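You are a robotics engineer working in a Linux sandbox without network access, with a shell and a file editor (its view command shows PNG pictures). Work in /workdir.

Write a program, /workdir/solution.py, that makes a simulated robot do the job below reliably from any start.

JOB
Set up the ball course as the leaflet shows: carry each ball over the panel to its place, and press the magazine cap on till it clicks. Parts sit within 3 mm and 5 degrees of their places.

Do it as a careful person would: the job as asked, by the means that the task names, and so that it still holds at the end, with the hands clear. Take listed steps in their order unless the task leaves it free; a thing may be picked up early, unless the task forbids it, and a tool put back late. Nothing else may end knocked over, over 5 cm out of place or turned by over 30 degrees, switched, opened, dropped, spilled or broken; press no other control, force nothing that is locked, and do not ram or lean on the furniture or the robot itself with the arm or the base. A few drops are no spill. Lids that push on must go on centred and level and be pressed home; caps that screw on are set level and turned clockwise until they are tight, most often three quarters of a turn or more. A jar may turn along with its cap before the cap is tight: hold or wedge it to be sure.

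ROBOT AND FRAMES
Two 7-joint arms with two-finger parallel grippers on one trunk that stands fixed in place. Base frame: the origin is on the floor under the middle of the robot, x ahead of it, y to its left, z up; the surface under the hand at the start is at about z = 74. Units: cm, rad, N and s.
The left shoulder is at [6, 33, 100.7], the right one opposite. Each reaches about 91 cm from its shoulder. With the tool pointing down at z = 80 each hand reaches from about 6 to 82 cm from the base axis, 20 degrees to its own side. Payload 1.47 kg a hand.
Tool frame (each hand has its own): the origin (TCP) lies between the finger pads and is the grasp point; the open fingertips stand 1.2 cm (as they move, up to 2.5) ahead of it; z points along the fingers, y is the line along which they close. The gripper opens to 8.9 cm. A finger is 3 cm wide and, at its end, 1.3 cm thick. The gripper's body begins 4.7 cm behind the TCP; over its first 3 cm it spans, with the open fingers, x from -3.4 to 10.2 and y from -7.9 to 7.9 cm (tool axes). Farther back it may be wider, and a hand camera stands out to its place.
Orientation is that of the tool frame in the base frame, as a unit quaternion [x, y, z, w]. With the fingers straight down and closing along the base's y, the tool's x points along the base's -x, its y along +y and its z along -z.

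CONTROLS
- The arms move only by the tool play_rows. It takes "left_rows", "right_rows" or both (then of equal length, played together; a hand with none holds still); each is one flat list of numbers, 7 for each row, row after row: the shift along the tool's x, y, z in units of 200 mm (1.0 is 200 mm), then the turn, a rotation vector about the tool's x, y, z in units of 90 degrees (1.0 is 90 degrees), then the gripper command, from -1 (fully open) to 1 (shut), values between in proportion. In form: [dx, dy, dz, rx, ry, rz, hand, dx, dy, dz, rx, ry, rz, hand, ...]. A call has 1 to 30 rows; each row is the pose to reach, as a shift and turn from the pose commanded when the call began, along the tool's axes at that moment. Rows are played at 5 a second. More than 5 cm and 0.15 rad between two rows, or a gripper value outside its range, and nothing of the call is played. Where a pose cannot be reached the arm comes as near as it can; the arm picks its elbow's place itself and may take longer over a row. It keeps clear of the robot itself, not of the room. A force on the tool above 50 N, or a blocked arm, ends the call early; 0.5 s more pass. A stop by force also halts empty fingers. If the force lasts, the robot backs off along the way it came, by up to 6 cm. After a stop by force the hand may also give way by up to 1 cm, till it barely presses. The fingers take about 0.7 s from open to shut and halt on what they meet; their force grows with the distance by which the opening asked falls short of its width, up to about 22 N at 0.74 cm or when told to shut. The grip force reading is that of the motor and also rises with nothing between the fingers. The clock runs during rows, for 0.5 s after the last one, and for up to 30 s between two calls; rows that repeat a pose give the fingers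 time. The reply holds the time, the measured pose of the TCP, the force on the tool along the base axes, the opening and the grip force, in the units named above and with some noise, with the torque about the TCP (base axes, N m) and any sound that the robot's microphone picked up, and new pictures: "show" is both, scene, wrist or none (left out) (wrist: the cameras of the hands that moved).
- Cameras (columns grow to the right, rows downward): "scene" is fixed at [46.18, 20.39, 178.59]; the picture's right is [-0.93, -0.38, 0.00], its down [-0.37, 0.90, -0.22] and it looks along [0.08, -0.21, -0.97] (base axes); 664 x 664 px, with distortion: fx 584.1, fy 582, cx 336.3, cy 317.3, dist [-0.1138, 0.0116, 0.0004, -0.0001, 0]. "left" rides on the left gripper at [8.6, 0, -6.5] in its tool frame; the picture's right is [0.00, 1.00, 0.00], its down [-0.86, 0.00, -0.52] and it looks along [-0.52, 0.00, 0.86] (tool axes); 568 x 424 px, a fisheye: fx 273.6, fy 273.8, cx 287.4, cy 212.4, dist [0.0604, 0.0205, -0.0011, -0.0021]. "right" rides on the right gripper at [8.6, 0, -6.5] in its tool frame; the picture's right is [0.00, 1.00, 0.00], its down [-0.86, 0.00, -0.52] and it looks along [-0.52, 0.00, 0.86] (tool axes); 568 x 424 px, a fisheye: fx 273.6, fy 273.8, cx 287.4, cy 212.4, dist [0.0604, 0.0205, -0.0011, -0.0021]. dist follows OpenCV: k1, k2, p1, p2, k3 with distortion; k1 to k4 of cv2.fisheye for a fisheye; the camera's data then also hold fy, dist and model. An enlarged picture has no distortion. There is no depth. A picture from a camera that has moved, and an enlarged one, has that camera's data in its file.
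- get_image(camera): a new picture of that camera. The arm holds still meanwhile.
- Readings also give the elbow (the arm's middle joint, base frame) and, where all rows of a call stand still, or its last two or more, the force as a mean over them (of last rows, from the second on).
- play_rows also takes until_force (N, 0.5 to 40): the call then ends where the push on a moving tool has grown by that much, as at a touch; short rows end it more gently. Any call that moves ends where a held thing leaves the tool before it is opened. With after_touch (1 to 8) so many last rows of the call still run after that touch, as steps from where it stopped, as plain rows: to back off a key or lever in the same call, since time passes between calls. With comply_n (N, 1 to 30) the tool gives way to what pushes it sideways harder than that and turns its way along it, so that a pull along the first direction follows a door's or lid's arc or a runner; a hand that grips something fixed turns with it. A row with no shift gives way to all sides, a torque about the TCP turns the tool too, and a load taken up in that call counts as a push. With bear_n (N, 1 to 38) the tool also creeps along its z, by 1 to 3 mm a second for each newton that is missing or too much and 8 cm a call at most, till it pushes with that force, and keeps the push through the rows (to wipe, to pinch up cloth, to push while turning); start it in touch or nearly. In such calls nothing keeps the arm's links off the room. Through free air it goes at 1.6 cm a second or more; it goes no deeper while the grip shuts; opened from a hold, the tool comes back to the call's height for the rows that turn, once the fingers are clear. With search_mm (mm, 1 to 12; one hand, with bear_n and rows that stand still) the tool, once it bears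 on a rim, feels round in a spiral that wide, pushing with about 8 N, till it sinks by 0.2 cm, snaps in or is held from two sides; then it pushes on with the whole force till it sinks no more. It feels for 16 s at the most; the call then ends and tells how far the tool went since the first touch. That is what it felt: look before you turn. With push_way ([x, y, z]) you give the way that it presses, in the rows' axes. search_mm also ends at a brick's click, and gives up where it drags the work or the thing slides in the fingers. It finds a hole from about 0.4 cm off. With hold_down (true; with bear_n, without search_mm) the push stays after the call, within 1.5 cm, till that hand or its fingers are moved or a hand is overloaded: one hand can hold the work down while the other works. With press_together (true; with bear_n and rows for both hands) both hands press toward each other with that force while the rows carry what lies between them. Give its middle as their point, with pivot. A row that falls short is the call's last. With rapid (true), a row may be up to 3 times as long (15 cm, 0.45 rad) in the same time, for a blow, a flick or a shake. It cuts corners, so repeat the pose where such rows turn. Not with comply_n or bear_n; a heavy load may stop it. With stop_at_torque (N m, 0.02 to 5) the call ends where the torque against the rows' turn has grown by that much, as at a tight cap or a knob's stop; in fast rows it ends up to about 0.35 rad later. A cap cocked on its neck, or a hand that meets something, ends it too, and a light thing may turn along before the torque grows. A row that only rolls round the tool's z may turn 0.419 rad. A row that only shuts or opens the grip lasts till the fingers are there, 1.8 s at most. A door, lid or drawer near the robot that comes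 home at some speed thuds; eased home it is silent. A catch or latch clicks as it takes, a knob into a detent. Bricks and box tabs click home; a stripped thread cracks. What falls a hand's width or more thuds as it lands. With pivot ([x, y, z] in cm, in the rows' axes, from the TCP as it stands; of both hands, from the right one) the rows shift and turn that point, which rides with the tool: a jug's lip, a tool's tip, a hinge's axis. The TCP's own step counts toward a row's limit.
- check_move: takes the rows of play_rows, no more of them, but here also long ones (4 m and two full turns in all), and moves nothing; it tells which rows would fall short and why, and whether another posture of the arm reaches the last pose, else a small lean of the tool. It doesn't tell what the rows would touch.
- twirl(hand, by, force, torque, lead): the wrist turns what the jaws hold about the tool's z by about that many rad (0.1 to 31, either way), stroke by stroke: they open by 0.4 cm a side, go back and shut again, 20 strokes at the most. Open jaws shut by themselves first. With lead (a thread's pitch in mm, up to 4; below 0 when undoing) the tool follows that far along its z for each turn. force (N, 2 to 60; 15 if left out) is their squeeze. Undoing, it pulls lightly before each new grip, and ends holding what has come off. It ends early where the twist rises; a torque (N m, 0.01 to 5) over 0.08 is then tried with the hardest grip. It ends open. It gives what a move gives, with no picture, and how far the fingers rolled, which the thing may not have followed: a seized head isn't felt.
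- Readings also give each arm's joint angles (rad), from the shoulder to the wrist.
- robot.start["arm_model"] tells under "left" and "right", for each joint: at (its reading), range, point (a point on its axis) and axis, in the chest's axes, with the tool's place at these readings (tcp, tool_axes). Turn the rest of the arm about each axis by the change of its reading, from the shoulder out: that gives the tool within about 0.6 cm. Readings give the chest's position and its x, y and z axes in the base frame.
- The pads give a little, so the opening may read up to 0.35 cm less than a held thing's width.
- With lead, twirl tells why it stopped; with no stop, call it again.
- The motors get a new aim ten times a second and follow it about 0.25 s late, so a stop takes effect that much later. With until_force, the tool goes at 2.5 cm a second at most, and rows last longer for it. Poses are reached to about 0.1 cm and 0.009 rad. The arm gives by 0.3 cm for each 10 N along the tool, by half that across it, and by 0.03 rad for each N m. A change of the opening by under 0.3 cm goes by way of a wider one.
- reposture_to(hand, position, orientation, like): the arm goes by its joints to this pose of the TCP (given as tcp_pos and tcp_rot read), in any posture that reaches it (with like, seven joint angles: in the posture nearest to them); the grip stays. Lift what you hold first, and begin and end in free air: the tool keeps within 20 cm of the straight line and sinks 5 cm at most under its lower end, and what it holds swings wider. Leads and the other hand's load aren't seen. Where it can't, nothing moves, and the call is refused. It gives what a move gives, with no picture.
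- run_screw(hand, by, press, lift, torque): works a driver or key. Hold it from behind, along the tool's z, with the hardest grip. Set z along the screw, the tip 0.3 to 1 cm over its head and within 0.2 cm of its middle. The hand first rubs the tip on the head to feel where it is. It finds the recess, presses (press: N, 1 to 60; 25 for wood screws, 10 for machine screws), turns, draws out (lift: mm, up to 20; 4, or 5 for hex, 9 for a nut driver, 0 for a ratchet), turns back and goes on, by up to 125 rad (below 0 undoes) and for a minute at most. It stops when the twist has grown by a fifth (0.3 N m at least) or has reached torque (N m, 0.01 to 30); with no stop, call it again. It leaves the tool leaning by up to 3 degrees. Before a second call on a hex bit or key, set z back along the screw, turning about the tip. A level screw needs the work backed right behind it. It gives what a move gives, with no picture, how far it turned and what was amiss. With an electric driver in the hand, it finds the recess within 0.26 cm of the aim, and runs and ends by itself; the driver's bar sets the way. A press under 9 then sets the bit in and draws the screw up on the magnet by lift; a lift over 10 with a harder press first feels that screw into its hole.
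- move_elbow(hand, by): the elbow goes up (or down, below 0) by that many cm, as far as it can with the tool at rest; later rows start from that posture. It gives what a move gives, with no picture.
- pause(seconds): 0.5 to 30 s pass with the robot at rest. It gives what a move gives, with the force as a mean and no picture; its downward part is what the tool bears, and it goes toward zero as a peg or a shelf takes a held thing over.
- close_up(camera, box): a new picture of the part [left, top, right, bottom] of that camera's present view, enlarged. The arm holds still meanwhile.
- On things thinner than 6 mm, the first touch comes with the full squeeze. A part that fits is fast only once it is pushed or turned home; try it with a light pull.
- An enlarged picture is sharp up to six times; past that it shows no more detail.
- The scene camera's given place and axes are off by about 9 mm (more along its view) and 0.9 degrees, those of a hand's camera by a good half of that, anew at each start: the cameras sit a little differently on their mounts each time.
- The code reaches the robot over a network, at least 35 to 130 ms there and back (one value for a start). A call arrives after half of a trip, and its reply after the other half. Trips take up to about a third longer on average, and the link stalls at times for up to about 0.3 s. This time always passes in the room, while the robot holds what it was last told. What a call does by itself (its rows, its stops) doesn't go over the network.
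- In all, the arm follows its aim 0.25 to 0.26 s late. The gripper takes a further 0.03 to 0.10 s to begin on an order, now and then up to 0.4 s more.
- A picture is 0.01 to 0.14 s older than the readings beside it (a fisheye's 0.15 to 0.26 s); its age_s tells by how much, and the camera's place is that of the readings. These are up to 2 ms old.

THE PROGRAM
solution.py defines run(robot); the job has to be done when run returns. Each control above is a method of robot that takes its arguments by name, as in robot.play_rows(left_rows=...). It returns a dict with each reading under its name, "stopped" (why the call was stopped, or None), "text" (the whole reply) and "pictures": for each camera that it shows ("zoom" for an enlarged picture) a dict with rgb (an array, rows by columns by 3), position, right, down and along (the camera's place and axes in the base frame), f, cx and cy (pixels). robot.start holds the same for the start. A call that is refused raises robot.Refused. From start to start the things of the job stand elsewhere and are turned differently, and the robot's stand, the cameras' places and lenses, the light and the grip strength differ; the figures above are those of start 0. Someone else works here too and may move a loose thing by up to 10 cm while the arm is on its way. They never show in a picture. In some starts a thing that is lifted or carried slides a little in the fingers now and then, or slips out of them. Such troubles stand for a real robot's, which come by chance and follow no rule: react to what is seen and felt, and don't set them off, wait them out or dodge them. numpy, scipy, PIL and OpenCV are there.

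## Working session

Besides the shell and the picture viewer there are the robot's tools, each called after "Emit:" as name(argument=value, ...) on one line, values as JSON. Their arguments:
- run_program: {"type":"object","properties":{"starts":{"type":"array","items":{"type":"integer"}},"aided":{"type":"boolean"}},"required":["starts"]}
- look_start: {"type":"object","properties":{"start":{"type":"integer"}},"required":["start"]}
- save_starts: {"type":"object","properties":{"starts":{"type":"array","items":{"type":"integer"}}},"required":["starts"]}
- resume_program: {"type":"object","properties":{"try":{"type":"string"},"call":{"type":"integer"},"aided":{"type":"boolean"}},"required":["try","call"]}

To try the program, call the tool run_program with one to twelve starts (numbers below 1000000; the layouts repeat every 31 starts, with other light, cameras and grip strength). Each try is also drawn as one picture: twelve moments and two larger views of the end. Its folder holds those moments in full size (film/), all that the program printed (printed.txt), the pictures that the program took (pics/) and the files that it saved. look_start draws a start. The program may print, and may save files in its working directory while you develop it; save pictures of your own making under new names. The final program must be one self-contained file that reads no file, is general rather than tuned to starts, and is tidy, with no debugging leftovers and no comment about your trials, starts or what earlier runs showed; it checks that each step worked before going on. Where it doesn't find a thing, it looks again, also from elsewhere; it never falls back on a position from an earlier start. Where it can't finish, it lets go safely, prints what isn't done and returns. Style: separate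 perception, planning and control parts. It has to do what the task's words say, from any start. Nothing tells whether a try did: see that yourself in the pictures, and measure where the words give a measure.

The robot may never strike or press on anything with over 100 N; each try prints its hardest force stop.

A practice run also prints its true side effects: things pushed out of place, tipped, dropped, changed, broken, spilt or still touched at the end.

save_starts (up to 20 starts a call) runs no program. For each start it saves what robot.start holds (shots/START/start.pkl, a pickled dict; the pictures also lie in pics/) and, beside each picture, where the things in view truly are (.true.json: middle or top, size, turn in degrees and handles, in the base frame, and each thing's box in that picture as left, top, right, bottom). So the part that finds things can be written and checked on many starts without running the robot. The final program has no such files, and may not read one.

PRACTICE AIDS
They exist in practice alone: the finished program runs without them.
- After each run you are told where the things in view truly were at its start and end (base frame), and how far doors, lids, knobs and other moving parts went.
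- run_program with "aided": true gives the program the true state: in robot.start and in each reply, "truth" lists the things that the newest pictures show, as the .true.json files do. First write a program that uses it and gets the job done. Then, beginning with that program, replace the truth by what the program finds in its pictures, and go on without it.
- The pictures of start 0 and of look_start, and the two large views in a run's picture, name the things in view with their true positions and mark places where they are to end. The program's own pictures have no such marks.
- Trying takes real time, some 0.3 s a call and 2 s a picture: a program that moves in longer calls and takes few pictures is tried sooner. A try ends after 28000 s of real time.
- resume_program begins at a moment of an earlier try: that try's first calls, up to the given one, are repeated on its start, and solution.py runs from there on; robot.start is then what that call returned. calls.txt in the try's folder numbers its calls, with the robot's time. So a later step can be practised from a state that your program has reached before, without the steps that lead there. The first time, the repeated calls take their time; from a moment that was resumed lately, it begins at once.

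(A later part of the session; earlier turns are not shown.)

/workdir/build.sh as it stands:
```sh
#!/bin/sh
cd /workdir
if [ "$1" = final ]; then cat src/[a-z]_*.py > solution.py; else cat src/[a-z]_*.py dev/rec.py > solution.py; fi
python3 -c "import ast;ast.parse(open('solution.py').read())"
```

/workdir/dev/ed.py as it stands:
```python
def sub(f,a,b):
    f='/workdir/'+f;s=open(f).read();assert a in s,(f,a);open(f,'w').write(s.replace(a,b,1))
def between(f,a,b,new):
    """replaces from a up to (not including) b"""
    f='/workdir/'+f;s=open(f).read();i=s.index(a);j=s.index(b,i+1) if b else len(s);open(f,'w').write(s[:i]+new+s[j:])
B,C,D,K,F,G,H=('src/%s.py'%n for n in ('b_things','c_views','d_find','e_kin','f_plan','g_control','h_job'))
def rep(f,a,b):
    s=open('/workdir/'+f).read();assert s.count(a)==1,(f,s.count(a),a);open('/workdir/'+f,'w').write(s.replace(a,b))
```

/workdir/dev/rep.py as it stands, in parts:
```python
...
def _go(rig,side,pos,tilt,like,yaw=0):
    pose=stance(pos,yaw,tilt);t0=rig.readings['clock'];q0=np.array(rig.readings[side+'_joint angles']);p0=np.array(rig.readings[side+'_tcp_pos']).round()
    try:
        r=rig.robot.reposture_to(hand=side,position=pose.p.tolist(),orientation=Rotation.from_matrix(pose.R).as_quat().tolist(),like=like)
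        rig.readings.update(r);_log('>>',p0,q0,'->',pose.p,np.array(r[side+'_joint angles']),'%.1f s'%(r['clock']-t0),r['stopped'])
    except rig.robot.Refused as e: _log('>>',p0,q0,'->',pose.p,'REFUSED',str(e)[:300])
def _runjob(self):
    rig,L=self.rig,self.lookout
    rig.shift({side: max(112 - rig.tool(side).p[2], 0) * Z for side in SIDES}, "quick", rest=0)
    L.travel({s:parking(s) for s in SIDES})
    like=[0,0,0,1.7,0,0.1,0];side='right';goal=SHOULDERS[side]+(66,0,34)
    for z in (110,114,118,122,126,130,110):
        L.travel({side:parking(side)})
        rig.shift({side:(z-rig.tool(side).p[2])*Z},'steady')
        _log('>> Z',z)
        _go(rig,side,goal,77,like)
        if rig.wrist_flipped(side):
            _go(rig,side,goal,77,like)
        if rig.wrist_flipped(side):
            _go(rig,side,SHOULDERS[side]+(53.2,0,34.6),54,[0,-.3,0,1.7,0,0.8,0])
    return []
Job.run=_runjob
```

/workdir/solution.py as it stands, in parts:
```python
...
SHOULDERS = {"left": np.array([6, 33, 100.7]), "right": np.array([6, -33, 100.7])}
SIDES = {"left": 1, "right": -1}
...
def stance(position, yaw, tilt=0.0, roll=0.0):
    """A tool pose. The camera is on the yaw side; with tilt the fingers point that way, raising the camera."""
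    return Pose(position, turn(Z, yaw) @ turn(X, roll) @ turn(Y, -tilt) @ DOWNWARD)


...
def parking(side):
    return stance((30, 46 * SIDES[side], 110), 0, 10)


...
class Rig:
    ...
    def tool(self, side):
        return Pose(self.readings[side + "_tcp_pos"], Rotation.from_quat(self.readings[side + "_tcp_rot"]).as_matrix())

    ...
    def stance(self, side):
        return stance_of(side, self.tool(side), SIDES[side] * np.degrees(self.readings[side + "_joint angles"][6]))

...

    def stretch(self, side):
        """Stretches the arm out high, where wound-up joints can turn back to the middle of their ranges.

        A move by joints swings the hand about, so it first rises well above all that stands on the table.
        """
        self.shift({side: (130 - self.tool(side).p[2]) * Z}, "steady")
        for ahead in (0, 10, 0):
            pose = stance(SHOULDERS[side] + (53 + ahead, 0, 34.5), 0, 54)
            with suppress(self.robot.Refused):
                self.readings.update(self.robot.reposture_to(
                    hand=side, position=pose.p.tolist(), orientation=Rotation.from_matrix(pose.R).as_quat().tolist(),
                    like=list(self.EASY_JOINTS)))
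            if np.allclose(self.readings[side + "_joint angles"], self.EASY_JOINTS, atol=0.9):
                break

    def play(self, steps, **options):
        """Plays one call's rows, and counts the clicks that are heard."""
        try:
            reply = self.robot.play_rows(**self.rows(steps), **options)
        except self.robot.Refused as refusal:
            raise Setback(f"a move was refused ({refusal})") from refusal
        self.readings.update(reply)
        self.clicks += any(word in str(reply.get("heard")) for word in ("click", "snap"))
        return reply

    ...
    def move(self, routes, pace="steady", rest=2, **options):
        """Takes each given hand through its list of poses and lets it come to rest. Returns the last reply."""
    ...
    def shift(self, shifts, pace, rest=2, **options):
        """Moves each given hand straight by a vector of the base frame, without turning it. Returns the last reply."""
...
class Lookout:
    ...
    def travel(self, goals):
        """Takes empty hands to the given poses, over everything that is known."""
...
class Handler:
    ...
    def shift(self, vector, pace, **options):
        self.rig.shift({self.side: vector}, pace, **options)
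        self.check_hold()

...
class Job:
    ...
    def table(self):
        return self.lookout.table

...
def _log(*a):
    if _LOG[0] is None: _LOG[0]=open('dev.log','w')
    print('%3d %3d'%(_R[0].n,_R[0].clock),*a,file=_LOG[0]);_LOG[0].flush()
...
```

```bash
cd /workdir; cat runs/043_*/dev.log | grep -cE "FROM"; cat runs/043_*/dev.log | grep -cE "UNWIND";cat runs/043_*/dev.log | grep -E "REFUSED|Setback|PARKED False|call" | cut -c1-220| head -20; grep -h "UNWIND" runs/043*/dev.log | awk '{$1="";$2="";print}' | sed 's/[][]/ /g' | awk '{printf "%.1f %.1f %.1f %.1f %.1f %.1f %.1f\n",$4,$5,$6,$7,$8,$9,$10}' | sed 's/-0\.0/0.0/g' | sort | uniq -c | sort -rn; grep -hE "FROM|TO" runs/043_start17/dev.log | head -50
```

```text
140
64
 26  63 >> REFUSED it found no way there; nothing moved
 26  63 >> REFUSED it found no way there; nothing moved
 26  63 >> REFUSED it found no way there; nothing moved
 31  76 >> REFUSED it found no way there; nothing moved
 31  76 >> REFUSED it found no way there; nothing moved
 31  76 >> REFUSED it found no way there; nothing moved
 45 116 >> REFUSED it found no way there; nothing moved
 45 116 >> REFUSED it found no way there; nothing moved
 45 116 >> REFUSED it found no way there; nothing moved
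 50 130 >> REFUSED it found no way there; nothing moved
 50 130 >> REFUSED it found no way there; nothing moved
 50 130 >> REFUSED it found no way there; nothing moved
 84 228 >> REFUSED it found no way there; nothing moved
 84 228 >> REFUSED it found no way there; nothing moved
 84 228 >> REFUSED it found no way there; nothing moved
 89 242 >> REFUSED it found no way there; nothing moved
 89 242 >> REFUSED it found no way there; nothing moved
 89 242 >> REFUSED it found no way there; nothing moved
 94 255 >> REFUSED it found no way there; nothing moved
 94 255 >> REFUSED it found no way there; nothing moved
     25 0.0 -0.3 0.0 1.7 0.0 0.8 0.0
      2 0.7 -0.7 -0.5 1.5 -0.4 2.1 0.0
      2 0.6 -0.7 -0.5 1.5 -0.3 2.0 0.0
      2 0.5 -0.7 -0.5 1.5 -0.3 2.0 -0.1
      2 0.3 -0.6 -0.4 1.5 -0.2 2.0 -0.1
      2 0.2 -0.6 -0.4 1.5 -0.2 2.0 -0.2
      2 0.2 -0.6 -0.3 1.5 -0.2 2.0 -0.2
      2 0.1 -0.5 -0.3 1.5 -0.1 2.0 -0.3
      2 -1.9 0.9 2.7 1.4 -0.7 2.3 0.4
      1 2.0 0.5 -2.9 1.5 0.3 2.0 -0.8
      1 1.9 0.6 -2.8 1.5 0.3 2.0 -0.8
      1 1.1 -0.8 -0.5 1.5 -0.6 2.2 0.3
      1 0.9 -0.8 -0.5 1.5 -0.5 2.1 0.2
      1 0.8 -0.7 -0.5 1.5 -0.5 2.1 0.1
      1 0.8 -0.7 -0.5 1.5 -0.4 2.1 0.1
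      1 0.5 -0.6 -0.4 1.5 -0.3 2.0 -0.1
      1 0.4 -0.6 -0.4 1.5 -0.3 2.0 -0.1
      1 0.4 -0.6 -0.4 1.5 -0.2 2.0 -0.1
      1 0.0 -0.5 -0.3 1.5 -0.1 2.0 -0.3
      1 -2.2 0.8 2.6 1.5 -0.6 2.2 0.2
      1 -2.2 0.8 2.6 1.5 -0.5 2.2 0.2
      1 -2.1 0.8 2.6 1.5 -0.6 2.2 0.3
      1 -2.1 0.8 2.6 1.5 -0.6 2.2 0.2
      1 -1.8 0.9 2.7 1.4 -0.8 2.4 0.5
      1 -1.8 0.9 2.7 1.4 -0.7 2.3 0.4
      1 -1.5 1.0 2.8 1.4 -0.9 2.5 0.7
      1 -1.4 1.1 2.8 1.4 -0.9 2.6 0.7
      1 -0.6 -0.5 0.0 1.5 0.1 2.0 -0.5
      1 -0.4 -0.5 -0.1 1.5 0.0 2.0 -0.5
      1 -0.3 -0.5 -0.2 1.5 0.0 2.0 -0.4
      1 -0.2 -0.5 -0.2 1.5 0.0 1.9 -0.4
      1 -0.1 -0.3 0.0 1.7 0.0 0.8 0.0
 26  63 >> FROM right [ 30. -46. 130.] [-1.77  0.93  2.71  1.42 -0.76  2.37  0.48]
 26  63 >> FROM right [ 30. -46. 130.] [-1.77  0.93  2.71  1.42 -0.76  2.37  0.48]
 26  63 >> FROM right [ 30. -46. 130.] [-1.77  0.93  2.71  1.42 -0.76  2.37  0.48]
 31  76 >> FROM left [ 30.  46. 130.] [ 0.17 -0.58 -0.35  1.54 -0.17  1.97 -0.22]
 31  76 >> FROM left [ 30.  46. 130.] [ 0.17 -0.58 -0.35  1.54 -0.17  1.97 -0.22]
 31  76 >> FROM left [ 30.  46. 130.] [ 0.17 -0.58 -0.35  1.54 -0.17  1.97 -0.22]
 39  97 >> FROM right [ 30. -46. 118.] [-2.23  0.55  2.33  1.69  2.73 -1.66 -3.07]
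 40 102 >> TO [ 59. -33. 135.] [-0.03 -0.31  0.02  1.71  0.01  0.79 -0.01] 4.9 s None
 45 116 >> FROM left [ 30.  46. 130.] [ 0.56 -0.67 -0.46  1.52 -0.34  2.04 -0.02]
 45 116 >> FROM left [ 30.  46. 130.] [ 0.56 -0.67 -0.46  1.52 -0.34  2.04 -0.02]
 45 116 >> FROM left [ 30.  46. 130.] [ 0.56 -0.67 -0.46  1.52 -0.34  2.04 -0.02]
 50 130 >> FROM right [ 30. -46. 130.] [ 0.09 -0.54 -0.32  1.5  -0.14  1.99 -0.26]
 50 130 >> FROM right [ 30. -46. 130.] [ 0.09 -0.54 -0.32  1.5  -0.14  1.99 -0.26]
 50 130 >> FROM right [ 30. -46. 130.] [ 0.09 -0.54 -0.32  1.5  -0.14  1.99 -0.26]
 58 152 >> FROM left [ 30.  46. 121.] [-0.53 -0.2  -0.04  1.53 -3.06 -1.66  2.6 ]
 59 156 >> TO [ 59.  33. 135.] [ 0.03 -0.31 -0.02  1.72 -0.01  0.79  0.01] 4.2 s None
 68 180 >> FROM right [ 30. -46. 120.] [ 1.85  0.24 -2.62  1.57 -2.9  -1.66  2.4 ]
 69 185 >> TO [ 59. -33. 135.] [ 0.01 -0.31 -0.01  1.72 -0.01  0.79  0.01] 4.2 s None
 78 208 >> FROM left [ 30.  46. 118.] [-2.21  0.54  2.33  1.68  2.73 -1.66 -3.05]
 79 214 >> TO [ 59.  33. 135.] [-0.01 -0.31  0.01  1.71  0.    0.8  -0.01] 5.8 s None
 84 228 >> FROM right [ 30. -46. 130.] [ 0.25 -0.58 -0.37  1.52 -0.2   1.98 -0.18]
 84 228 >> FROM right [ 30. -46. 130.] [ 0.25 -0.58 -0.37  1.52 -0.2   1.98 -0.18]
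 84 228 >> FROM right [ 30. -46. 130.] [ 0.25 -0.58 -0.37  1.52 -0.2   1.98 -0.18]
 89 242 >> FROM left [ 30.  46. 130.] [ 0.66 -0.68 -0.48  1.49 -0.39  2.06  0.03]
 89 242 >> FROM left [ 30.  46. 130.] [ 0.66 -0.68 -0.48  1.49 -0.39  2.06  0.03]
 89 242 >> FROM left [ 30.  46. 130.] [ 0.66 -0.68 -0.48  1.49 -0.39  2.06  0.03]
 94 255 >> FROM right [ 30. -46. 130.] [ 0.51 -0.65 -0.45  1.51 -0.32  2.02 -0.05]
 94 255 >> FROM right [ 30. -46. 130.] [ 0.51 -0.65 -0.45  1.51 -0.32  2.02 -0.05]
 94 255 >> FROM right [ 30. -46. 130.] [ 0.51 -0.65 -0.45  1.51 -0.32  2.02 -0.05]
103 278 >> FROM left [ 30.  46. 118.] [-2.22  0.55  2.34  1.7   2.73 -1.66 -3.06]
104 283 >> TO [ 59.  33. 135.] [-0.04 -0.31  0.03  1.71  0.03  0.8  -0.02] 4.5 s None
109 296 >> FROM right [ 30. -46. 130.] [ 0.66 -0.7  -0.48  1.51 -0.39  2.06  0.03]
109 296 >> FROM right [ 30. -46. 130.] [ 0.66 -0.7  -0.48  1.51 -0.39  2.06  0.03]
109 296 >> FROM right [ 30. -46. 130.] [ 0.66 -0.7  -0.48  1.51 -0.39  2.06  0.03]
114 308 >> FROM left [ 30.  46. 130.] [ 0.16 -0.56 -0.34  1.53 -0.17  1.97 -0.23]
114 308 >> FROM left [ 30.  46. 130.] [ 0.16 -0.56 -0.34  1.53 -0.17  1.97 -0.23]
114 308 >> FROM left [ 30.  46. 130.] [ 0.16 -0.56 -0.34  1.53 -0.17  1.97 -0.23]
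119 320 >> FROM right [ 30. -46. 130.] [ 0.76 -0.73 -0.49  1.51 -0.43  2.08  0.1 ]
119 320 >> FROM right [ 30. -46. 130.] [ 0.76 -0.73 -0.49  1.51 -0.43  2.08  0.1 ]
119 320 >> FROM right [ 30. -46. 130.] [ 0.76 -0.73 -0.49  1.51 -0.43  2.08  0.1 ]
128 345 >> FROM left [ 30.  46. 118.] [-2.2   0.55  2.31  1.68  2.72 -1.66 -3.06]
129 350 >> TO [ 59.  33. 135.] [-0.04 -0.31  0.03  1.72  0.02  0.79 -0.01] 4.4 s None
```

```bash
cd /workdir; python3 - <<'E'
s=open('/workdir/dev/rep.py').read()
i=s.index("    like=[0,0,0,1.7");j=s.index("    return []")
s=s[:i]+'''    side='right';B=[0,-.3,0,1.7,0,0.8,0];goal=SHOULDERS[side]+(53.2,0,34.6)
    for x,tilt in ((30,10),(40,40),(50,54)):
      for z in (114,118,121,124,127,130,134):
        L.travel({side:parking(side)})
        L.travel({side:stance((x,-46,z),0,tilt)})
        _log('>> Z',x,tilt,z)
        _go(rig,side,goal,54,B)
'''+s[j:]
open('/workdir/dev/rep.py','w').write(s)
E
./build.sh; cat dev/rep.py >> solution.py
```

```text
(no output)
```

Emit:
run_program(starts=[2], aided=true)

```text
start 2: the program ran to its end; ended at 122 s after 65 calls; force stops 0; side effects: none; picture: runs/044_start2/film.png
truly, at the start (base frame, cm): magazine tube middle [71.0, 35.7, 80.1], turned -48.0 degrees; tall ball stand middle [67.8, 23.3, 79.4], turned -71.0 degrees; short ball stand middle [36.5, -14.5, 77.4], turned 28.0 degrees; hurdle plate middle [47.1, 13.0, 79.0], turned -90.0 degrees; practice ball middle [79.6, -13.5, 75.9], turned -167.0 degrees; practice ball middle [50.2, -10.4, 75.9], turned 29.0 degrees; practice ball middle [42.2, -26.4, 75.9], turned 44.0 degrees; practice ball middle [56.4, -23.5, 76.4], turned 11.0 degrees; practice ball middle [64.0, -37.1, 75.9], turned 30.0 degrees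; magazine cap middle [58.1, 36.2, 74.9], turned 90.0 degrees; parts rack middle [47.0, 20.0, 75.3], turned -90.0 degrees; ball rack middle [56.5, -23.5, 74.5], turned -90.0 degrees
truly, at the end (base frame, cm): magazine tube middle [71.0, 35.7, 80.1], turned -48.0 degrees; tall ball stand middle [67.8, 23.3, 79.4], turned -71.0 degrees; short ball stand middle [36.5, -14.5, 77.4], turned 28.0 degrees; hurdle plate middle [47.1, 13.0, 79.0], turned -90.0 degrees; practice ball middle [79.6, -13.5, 75.9], turned -167.0 degrees; practice ball middle [50.2, -10.4, 75.9], turned 29.0 degrees; practice ball middle [42.2, -26.4, 75.9], turned 44.0 degrees; practice ball middle [56.4, -23.5, 76.4], turned 11.0 degrees; practice ball middle [64.0, -37.1, 75.9], turned 30.0 degrees; magazine cap middle [58.1, 36.2, 74.9], turned 90.0 degrees
The ball course is set up.
real 64 cpu 0
```

```bash
cd /workdir; cat runs/044_start2/dev.log | grep -v ">> Z"
```

```text
  5   9 >> [ 30. -46. 114.] [-0.03 -0.85 -0.29  2.22 -0.17  1.57 -0.26] -> [ 59.2 -33.  135.3] [ 0.03 -0.3  -0.02  1.7  -0.01  0.8   0.01] 2.4 s None
  8  15 >> [ 30. -46. 118.] [-0.12 -0.76 -0.23  2.07 -0.11  1.65 -0.31] -> [ 59.2 -33.  135.3] [-0.   -0.3   0.01  1.7  -0.01  0.81  0.01] 1.7 s None
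 11  20 >> [ 30. -46. 121.] [-0.11 -0.73 -0.23  1.97 -0.1   1.71 -0.32] -> [ 59.2 -33.  135.3] [-0.01 -0.3   0.01  1.7  -0.    0.8   0.01] 1.8 s None
 14  26 >> [ 30. -46. 124.] [-0.1  -0.66 -0.23  1.83 -0.09  1.78 -0.33] -> [ 59.2 -33.  135.3] [-0.   -0.3   0.    1.7   0.01  0.81 -0.01] 1.9 s None
 17  32 >> [ 29. -46. 127.] [-0.1  -0.62 -0.24  1.72 -0.09  1.86 -0.34] -> [ 59.2 -33.  135.3] [-0.   -0.3   0.01  1.7  -0.    0.8   0.  ] 2.0 s None
 19  36 >> [ 30. -46. 130.] [-0.09 -0.53 -0.24  1.54 -0.07  1.95 -0.34] -> [ 59.2 -33.  135.3] REFUSED it found no way there; nothing moved
 21  40 >> [ 30. -46. 134.] [-0.09 -0.4  -0.25  1.26 -0.05  2.11 -0.36] -> [ 59.2 -33.  135.3] REFUSED it found no way there; nothing moved
 24  45 >> [ 40. -46. 114.] [-0.07 -0.93 -0.31  2.51 -0.03  0.86 -0.34] -> [ 59.2 -33.  135.3] [ 0.01 -0.3  -0.01  1.7   0.    0.8  -0.  ] 1.8 s None
 27  51 >> [ 40. -46. 118.] [-0.04 -0.89 -0.31  2.39 -0.03  0.94 -0.31] -> [ 59.2 -33.  135.3] [ 0.03 -0.3  -0.02  1.7  -0.02  0.8   0.01] 2.3 s None
 30  57 >> [ 40. -45. 121.] [-0.06 -0.86 -0.26  2.29 -0.01  1.03 -0.3 ] -> [ 59.2 -33.  135.3] [ 0.   -0.3   0.    1.7  -0.    0.81  0.  ] 1.7 s None
 33  63 >> [ 40. -46. 124.] [-0.05 -0.83 -0.28  2.18 -0.01  1.09 -0.3 ] -> [ 59.2 -33.  135.3] [ 0.01 -0.3  -0.    1.7  -0.01  0.81  0.01] 1.4 s None
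 36  68 >> [ 41. -46. 127.] [-0.03 -0.76 -0.27  2.07  0.    1.14 -0.29] -> [ 59.2 -33.  135.3] [ 0.01 -0.29 -0.01  1.69 -0.    0.81  0.  ] 1.4 s None
 39  73 >> [ 40. -46. 130.] [-0.02 -0.73 -0.27  1.94  0.01  1.23 -0.29] -> [ 59.2 -33.  135.3] [ 0.01 -0.3  -0.01  1.7  -0.01  0.8   0.01] 1.4 s None
 42  80 >> [ 41. -46. 134.] [-0.01 -0.64 -0.28  1.76  0.02  1.32 -0.29] -> [ 59.2 -33.  135.3] [ 0.02 -0.3  -0.01  1.7  -0.02  0.8   0.01] 2.2 s None
 45  86 >> [ 50. -46. 114.] [ 0.11 -0.69 -0.41  2.55  0.04  0.32 -0.36] -> [ 59.2 -33.  135.3] [ 0.02 -0.3  -0.02  1.7  -0.02  0.8   0.01] 1.7 s None
 48  92 >> [ 49. -46. 117.] [ 0.08 -0.71 -0.36  2.47  0.04  0.44 -0.34] -> [ 59.2 -33.  135.3] [ 0.03 -0.3  -0.02  1.7  -0.01  0.8   0.01] 1.9 s None
 51  98 >> [ 50. -46. 121.] [ 0.08 -0.69 -0.36  2.35  0.04  0.53 -0.34] -> [ 59.2 -33.  135.3] [ 0.04 -0.3  -0.03  1.7  -0.01  0.81  0.01] 1.7 s None
 54 103 >> [ 50. -47. 124.] [ 0.06 -0.65 -0.34  2.24  0.08  0.61 -0.35] -> [ 59.2 -33.  135.3] [ 0.04 -0.3  -0.03  1.7  -0.03  0.8   0.02] 1.4 s None
 57 109 >> [ 50. -46. 127.] [ 0.06 -0.63 -0.31  2.15  0.08  0.68 -0.32] -> [ 59.2 -33.  135.3] [ 0.04 -0.31 -0.03  1.71 -0.02  0.79  0.01] 2.0 s None
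 60 116 >> [ 50. -46. 130.] [ 0.07 -0.59 -0.32  2.04  0.09  0.76 -0.33] -> [ 59.2 -33.  135.3] [ 0.04 -0.3  -0.03  1.7  -0.03  0.8   0.02] 1.2 s None
 63 122 >> [ 50. -46. 134.] [ 0.05 -0.56 -0.3   1.9   0.1   0.87 -0.32] -> [ 59.2 -33.  135.3] [ 0.03 -0.3  -0.02  1.7  -0.02  0.8   0.01] 1.9 s None
 63 122 >> The ball course is set up.
 63 122 >> real 64 cpu 0
```

```bash
cd /workdir; python3 - <<'E'
exec(open('dev/ed.py').read())
between(G,'    def stretch(self, side):','    def play(self','''    def stretch(self, side):
        """Stretches the arm out high, where wound-up joints can turn back to the middle of their ranges.

        A move by joints swings the hand about, so it first rises well above all that stands on the table.
        """
        self.shift({side: (117 - self.tool(side).p[2]) * Z}, "quick", rest=0)
        goal = stance(SHOULDERS[side] + (53, 0, 34.5), 0, 54)
        for height in (127, 120):
            self.move({side: [stance((41, 46 * SIDES[side], height), 0, 40)]}, "quick")
            with suppress(self.robot.Refused):
                self.readings.update(self.robot.reposture_to(
                    hand=side, position=goal.p.tolist(), orientation=Rotation.from_matrix(goal.R).as_quat().tolist(),
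                    like=list(self.EASY_JOINTS)))
            if np.allclose(self.readings[side + "_joint angles"], self.EASY_JOINTS, atol=0.9):
                break

''')
E
./build.sh; cat dev/unw.py >> solution.py
```

```text
(no output)
```

Emit:
run_program(starts=[48,17,22,25], aided=true)

```text
start 48: the program ran to its end; ended at 390 s after 174 calls; force stops 0; side effects: none; picture: runs/045_start48/film.png
truly, at the start (base frame, cm): magazine tube middle [60.5, 39.0, 80.1], turned -169.0 degrees; tall ball stand middle [38.2, 33.6, 79.4], turned -175.0 degrees; short ball stand middle [56.5, 24.1, 77.4], turned -146.0 degrees; hurdle plate middle [26.3, 18.5, 79.0], turned -100.0 degrees; practice ball middle [42.5, -4.6, 75.9], turned -117.0 degrees; practice ball middle [32.6, 1.5, 75.9], turned -95.0 degrees; practice ball middle [56.0, 3.7, 75.9], turned 96.0 degrees; practice ball middle [38.9, -24.5, 75.9], turned -141.0 degrees; practice ball middle [29.4, -27.6, 75.9], turned -98.0 degrees; magazine cap middle [49.3, 46.2, 74.9], turned -49.0 degrees; ball rack middle [41.5, -13.5, 74.5], turned -90.0 degrees; parts rack middle [27.5, 25.4, 75.3], turned -100.0 degrees; leaflet middle [74.9, 10.2, 87.3], turned -88.0 degrees; ring binder middle [67.5, -42.0, 89.9], turned -90.0 degrees
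truly, at the end (base frame, cm): magazine tube middle [60.5, 39.0, 80.1], turned -169.0 degrees; tall ball stand middle [38.2, 33.6, 79.4], turned -175.0 degrees; short ball stand middle [56.5, 24.1, 77.4], turned -146.0 degrees; hurdle plate middle [26.3, 18.5, 79.0], turned -100.0 degrees; practice ball middle [42.5, -4.6, 75.9], turned -117.0 degrees; practice ball middle [32.6, 1.5, 75.9], turned -95.0 degrees; practice ball middle [56.0, 3.7, 75.9], turned 96.0 degrees; practice ball middle [38.9, -24.5, 75.9], turned -141.0 degrees; practice ball middle [29.4, -27.6, 75.9], turned -98.0 degrees; magazine cap middle [49.3, 46.2, 74.9], turned -49.0 degrees; parts rack middle [27.5, 25.4, 75.3], turned -100.0 degrees; ring binder middle [67.5, -42.0, 89.9], turned -90.0 degrees
Not in place: hurdle plate, tube, black ball, white ball, red ball, cap, short stand, tall stand, orange ball, green ball
real 478 cpu 57

start 17: the program ran to its end; ended at 363 s after 158 calls; force stops 0; side effects: none; picture: runs/045_start17/film.png
truly, at the start (base frame, cm): magazine tube middle [60.5, 38.9, 80.1], turned -169.0 degrees; tall ball stand middle [38.2, 33.6, 79.4], turned -175.0 degrees; short ball stand middle [56.5, 24.1, 77.4], turned -146.0 degrees; hurdle plate middle [26.3, 18.5, 79.0], turned -100.0 degrees; practice ball middle [42.5, -4.6, 75.9], turned -117.0 degrees; practice ball middle [32.6, 1.5, 75.9], turned -95.0 degrees; practice ball middle [56.0, 3.7, 75.9], turned 96.0 degrees; practice ball middle [38.9, -24.6, 75.9], turned -141.0 degrees; practice ball middle [29.4, -27.6, 75.9], turned -98.0 degrees; magazine cap middle [49.3, 46.2, 74.9], turned -49.0 degrees; parts rack middle [27.5, 25.4, 75.3], turned -100.0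 degrees; ball rack middle [41.5, -13.5, 74.5], turned -90.0 degrees; leaflet middle [74.9, 10.2, 87.3], turned -88.0 degrees
truly, at the end (base frame, cm): magazine tube middle [60.5, 38.9, 80.1], turned -169.0 degrees; tall ball stand middle [38.2, 33.6, 79.4], turned -175.0 degrees; short ball stand middle [56.5, 24.1, 77.4], turned -146.0 degrees; hurdle plate middle [26.3, 18.5, 79.0], turned -100.0 degrees; practice ball middle [42.5, -4.6, 75.9], turned -117.0 degrees; practice ball middle [32.6, 1.5, 75.9], turned -95.0 degrees; practice ball middle [56.0, 3.7, 75.9], turned 96.0 degrees; practice ball middle [38.9, -24.6, 75.9], turned -141.0 degrees; practice ball middle [29.4, -27.6, 75.9], turned -98.0 degrees; magazine cap middle [49.3, 46.2, 74.9], turned -49.0 degrees; parts rack middle [27.5, 25.4, 75.3], turned -100.0 degrees; ring binder middle [67.5, -42.0, 89.9], turned -90.0 degrees
Not in place: hurdle plate, tube, black ball, white ball, red ball, cap, short stand, tall stand, orange ball, green ball
real 437 cpu 43

start 22: the program ran to its end; ended at 414 s after 177 calls; force stops 0; side effects: none; picture: runs/045_start22/film.png
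truly, at the start (base frame, cm): magazine tube middle [62.0, 22.5, 80.1], turned 61.0 degrees; tall ball stand middle [47.3, 39.2, 79.4], turned 13.0 degrees; short ball stand middle [63.9, 13.4, 77.4], turned -23.0 degrees; hurdle plate middle [35.7, 10.2, 79.0], turned -100.0 degrees; practice ball middle [60.4, -6.3, 75.9], turned 99.0 degrees; practice ball middle [39.8, -0.4, 75.9], turned -167.0 degrees; practice ball middle [31.6, -6.0, 75.9], turned 148.0 degrees; practice ball middle [53.9, -39.9, 75.9], turned -135.0 degrees; practice ball middle [31.5, -13.3, 75.9], turned 116.0 degrees; magazine cap middle [62.3, 3.5, 74.9], turned 147.0 degrees; ball rack middle [46.5, -23.5, 74.5], turned -90.0 degrees; parts rack middle [37.0, 17.1, 75.3], turned -100.0 degrees; leaflet middle [80.4, 14.5, 87.3], turned -89.0 degrees
truly, at the end (base frame, cm): magazine tube middle [62.0, 22.5, 80.1], turned 61.0 degrees; tall ball stand middle [47.3, 39.2, 79.4], turned 13.0 degrees; short ball stand middle [63.9, 13.4, 77.4], turned -23.0 degrees; hurdle plate middle [35.7, 10.2, 79.0], turned -100.0 degrees; practice ball middle [60.4, -6.3, 75.9], turned 99.0 degrees; practice ball middle [39.8, -0.4, 75.9], turned -167.0 degrees; practice ball middle [31.6, -6.0, 75.9], turned 148.0 degrees; practice ball middle [53.9, -39.9, 75.9], turned -135.0 degrees; practice ball middle [31.5, -13.3, 75.9], turned 116.0 degrees; magazine cap middle [62.3, 3.5, 74.9], turned 147.0 degrees
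Not in place: hurdle plate, tube, black ball, white ball, red ball, cap, short stand, tall stand, orange ball, green ball
real 476 cpu 44

start 25: the program ran to its end; ended at 371 s after 161 calls; force stops 0; side effects: none; picture: runs/045_start25/film.png
truly, at the start (base frame, cm): magazine tube middle [61.4, 35.7, 80.1], turned -121.0 degrees; tall ball stand middle [75.0, 15.7, 79.4], turned 57.0 degrees; short ball stand middle [48.7, -7.5, 77.4], turned -87.0 degrees; hurdle plate middle [53.0, 9.8, 79.0], turned -84.0 degrees; practice ball middle [47.8, -26.3, 75.9], turned 153.0 degrees; practice ball middle [79.5, -28.1, 75.9], turned -65.0 degrees; practice ball middle [48.3, -15.6, 75.9], turned -114.0 degrees; practice ball middle [46.6, -33.0, 75.9], turned -21.0 degrees; practice ball middle [71.2, -40.0, 75.9], turned 167.0 degrees; magazine cap middle [79.2, -2.8, 74.9], turned -178.0 degrees; ball rack middle [61.5, -28.5, 74.5], turned -90.0 degrees; parts rack middle [52.3, 16.8, 75.3], turned -84.0 degrees
truly, at the end (base frame, cm): magazine tube middle [61.4, 35.7, 80.1], turned -121.0 degrees; tall ball stand middle [75.0, 15.7, 79.4], turned 57.0 degrees; short ball stand middle [48.7, -7.5, 77.4], turned -87.0 degrees; hurdle plate middle [53.0, 9.8, 79.0], turned -84.0 degrees; practice ball middle [47.8, -26.3, 75.9], turned 153.0 degrees; practice ball middle [79.5, -28.1, 75.9], turned -65.0 degrees; practice ball middle [48.3, -15.6, 75.9], turned -114.0 degrees; practice ball middle [46.6, -33.0, 75.9], turned -21.0 degrees; practice ball middle [71.2, -40.0, 75.9], turned 167.0 degrees; magazine cap middle [79.2, -2.8, 74.9], turned -178.0 degrees
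Not in place: hurdle plate, tube, black ball, white ball, red ball, cap, short stand, tall stand, orange ball, green ball
real 458 cpu 66
```

```bash
cd /workdir; cat runs/045_*/dev.log | grep -cE "FROM"; cat runs/045_*/dev.log | grep -cE "UNWIND";cat runs/045_*/dev.log | grep -E "REFUSED|Setback|PARKED False|call" | cut -c1-220| head -20; grep -h "UNWIND" runs/045*/dev.log | awk '{$1="";$2="";print}' | sed 's/[][]/ /g' | awk '{printf "%.1f %.1f %.1f %.1f %.1f %.1f %.1f\n",$4,$5,$6,$7,$8,$9,$10}' | sed 's/-0\.0/0.0/g' | sort | uniq -c | sort -rn; grep -hE "FROM|TO" runs/045_start17/dev.log | head -40
```

```text
87
64
 45 108 >> REFUSED it found no way there; nothing moved
 99 228 >> REFUSED it found no way there; nothing moved
117 273 >> REFUSED it found no way there; nothing moved
144 337 >> REFUSED it found no way there; nothing moved
 31  75 >> REFUSED it found no way there; nothing moved
 64 151 >> REFUSED it found no way there; nothing moved
 75 181 >> REFUSED it found no way there; nothing moved
112 272 >> REFUSED it found no way there; nothing moved
150 363 >> REFUSED it found no way there; nothing moved
161 392 >> REFUSED it found no way there; nothing moved
 71 167 >> REFUSED it found no way there; nothing moved
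 79 186 >> REFUSED it found no way there; nothing moved
105 253 >> REFUSED it found no way there; nothing moved
141 331 >> REFUSED it found no way there; nothing moved
153 363 >> REFUSED it found no way there; nothing moved
 48 118 >> REFUSED it found no way there; nothing moved
 76 187 >> REFUSED it found no way there; nothing moved
 95 229 >> REFUSED it found no way there; nothing moved
114 272 >> REFUSED it found no way there; nothing moved
126 302 >> REFUSED it found no way there; nothing moved
     60 0.0 -0.3 0.0 1.7 0.0 0.8 0.0
      2 0.1 -0.3 0.0 1.7 0.0 0.8 0.0
      2 -0.1 -0.3 0.0 1.7 0.0 0.8 0.0
 27  63 >> FROM right [ 41. -45. 127.] [-2.25  1.08  2.62  2.01 -0.75  1.42  0.3 ]
 28  67 >> TO [ 59. -33. 135.] [-0.04 -0.31  0.03  1.71  0.02  0.8  -0.01] 4.0 s None
 34  81 >> FROM left [ 41.  46. 127.] [-0.15 -0.73 -0.2   2.05  0.1   1.15 -0.37]
 35  83 >> TO [ 59.  33. 135.] [-0.03 -0.31  0.02  1.71  0.02  0.8  -0.01] 2.1 s None
 45 108 >> FROM right [ 41. -46. 127.] [-1.9   0.58  2.33  1.38  2.5  -1.44 -2.94]
 46 109 >> FROM right [ 41. -46. 120.] [-2.07  0.73  2.42  1.76  2.44 -1.26 -2.84]
 47 113 >> TO [ 59. -33. 135.] [-0.03 -0.31  0.02  1.72  0.02  0.79 -0.02] 4.1 s None
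 53 126 >> FROM left [ 41.  46. 127.] [ 0.24 -0.8  -0.39  2.03 -0.21  1.17 -0.13]
 54 127 >> TO [ 59.  33. 135.] [ 0.01 -0.31 -0.    1.71 -0.    0.8  -0.  ] 1.5 s None
 60 141 >> FROM right [ 41. -46. 127.] [ 0.23 -0.81 -0.38  2.04 -0.2   1.16 -0.13]
 61 142 >> TO [ 59. -33. 135.] [-0.   -0.3   0.    1.71  0.01  0.81 -0.01] 1.4 s None
 67 155 >> FROM left [ 41.  46. 127.] [ 0.16 -0.79 -0.36  2.05 -0.14  1.16 -0.18]
 68 156 >> TO [ 59.  33. 135.] [ 0.01 -0.31 -0.01  1.71  0.    0.8  -0.  ] 1.4 s None
 74 170 >> FROM right [ 41. -46. 127.] [ 0.18 -0.78 -0.37  2.04 -0.15  1.16 -0.17]
 75 172 >> TO [ 59. -33. 135.] [ 0.03 -0.31 -0.02  1.71 -0.02  0.79  0.01] 2.1 s None
 81 186 >> FROM left [ 41.  46. 127.] [ 0.12 -0.78 -0.33  2.06 -0.12  1.14 -0.2 ]
 82 187 >> TO [ 59.  33. 135.] [-0.   -0.31  0.    1.71  0.    0.81 -0.  ] 1.3 s None
 88 200 >> FROM right [ 41. -46. 127.] [-0.06 -0.76 -0.25  2.06  0.02  1.15 -0.31]
 89 201 >> TO [ 59. -33. 135.] [-0.02 -0.31  0.02  1.71  0.    0.81  0.01] 1.4 s None
 99 228 >> FROM left [ 41.  46. 127.] [-1.91  0.6   2.33  1.4   2.49 -1.45 -2.94]
100 229 >> FROM left [ 41.  46. 120.] [-2.06  0.74  2.42  1.77  2.43 -1.26 -2.82]
101 234 >> TO [ 59.  33. 135.] [-0.05 -0.31  0.04  1.72  0.02  0.79 -0.01] 4.6 s None
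107 248 >> FROM right [ 41. -46. 127.] [-0.13 -0.73 -0.22  2.05  0.08  1.15 -0.36]
108 249 >> TO [ 59. -33. 135.] [-0.01 -0.31  0.01  1.71  0.    0.8   0.  ] 1.4 s None
117 273 >> FROM left [ 41.  46. 127.] [-1.9   0.59  2.31  1.39  2.5  -1.44 -2.94]
118 275 >> FROM left [ 41.  46. 120.] [-2.04  0.75  2.42  1.77  2.41 -1.28 -2.81]
119 279 >> TO [ 59.  33. 135.] [-0.01 -0.31  0.01  1.71 -0.    0.8   0.  ] 4.4 s None
126 295 >> FROM right [ 41. -46. 127.] [ 0.81 -1.04 -0.53  2.01 -0.69  1.36  0.24]
127 297 >> TO [ 59. -33. 135.] [-0.   -0.31  0.01  1.71 -0.01  0.8   0.01] 1.7 s None
133 310 >> FROM left [ 41.  47. 127.] [ 0.23 -0.8  -0.39  2.03 -0.2   1.18 -0.14]
134 311 >> TO [ 59.  33. 135.] [-0.   -0.3   0.01  1.7   0.    0.81 -0.  ] 1.4 s None
144 337 >> FROM right [ 41. -46. 127.] [-1.91  0.6   2.34  1.4   2.48 -1.44 -2.93]
145 339 >> FROM right [ 41. -46. 120.] [-2.07  0.72  2.41  1.76  2.45 -1.25 -2.84]
146 344 >> TO [ 59. -33. 135.] [-0.02 -0.31  0.02  1.71  0.    0.8  -0.01] 5.0 s None
152 358 >> FROM left [ 41.  46. 127.] [ 0.25 -0.8  -0.4   2.04 -0.21  1.16 -0.12]
153 360 >> TO [ 59.  33. 135.] [ 0.   -0.31  0.    1.71 -0.    0.8   0.01] 2.1 s None
```

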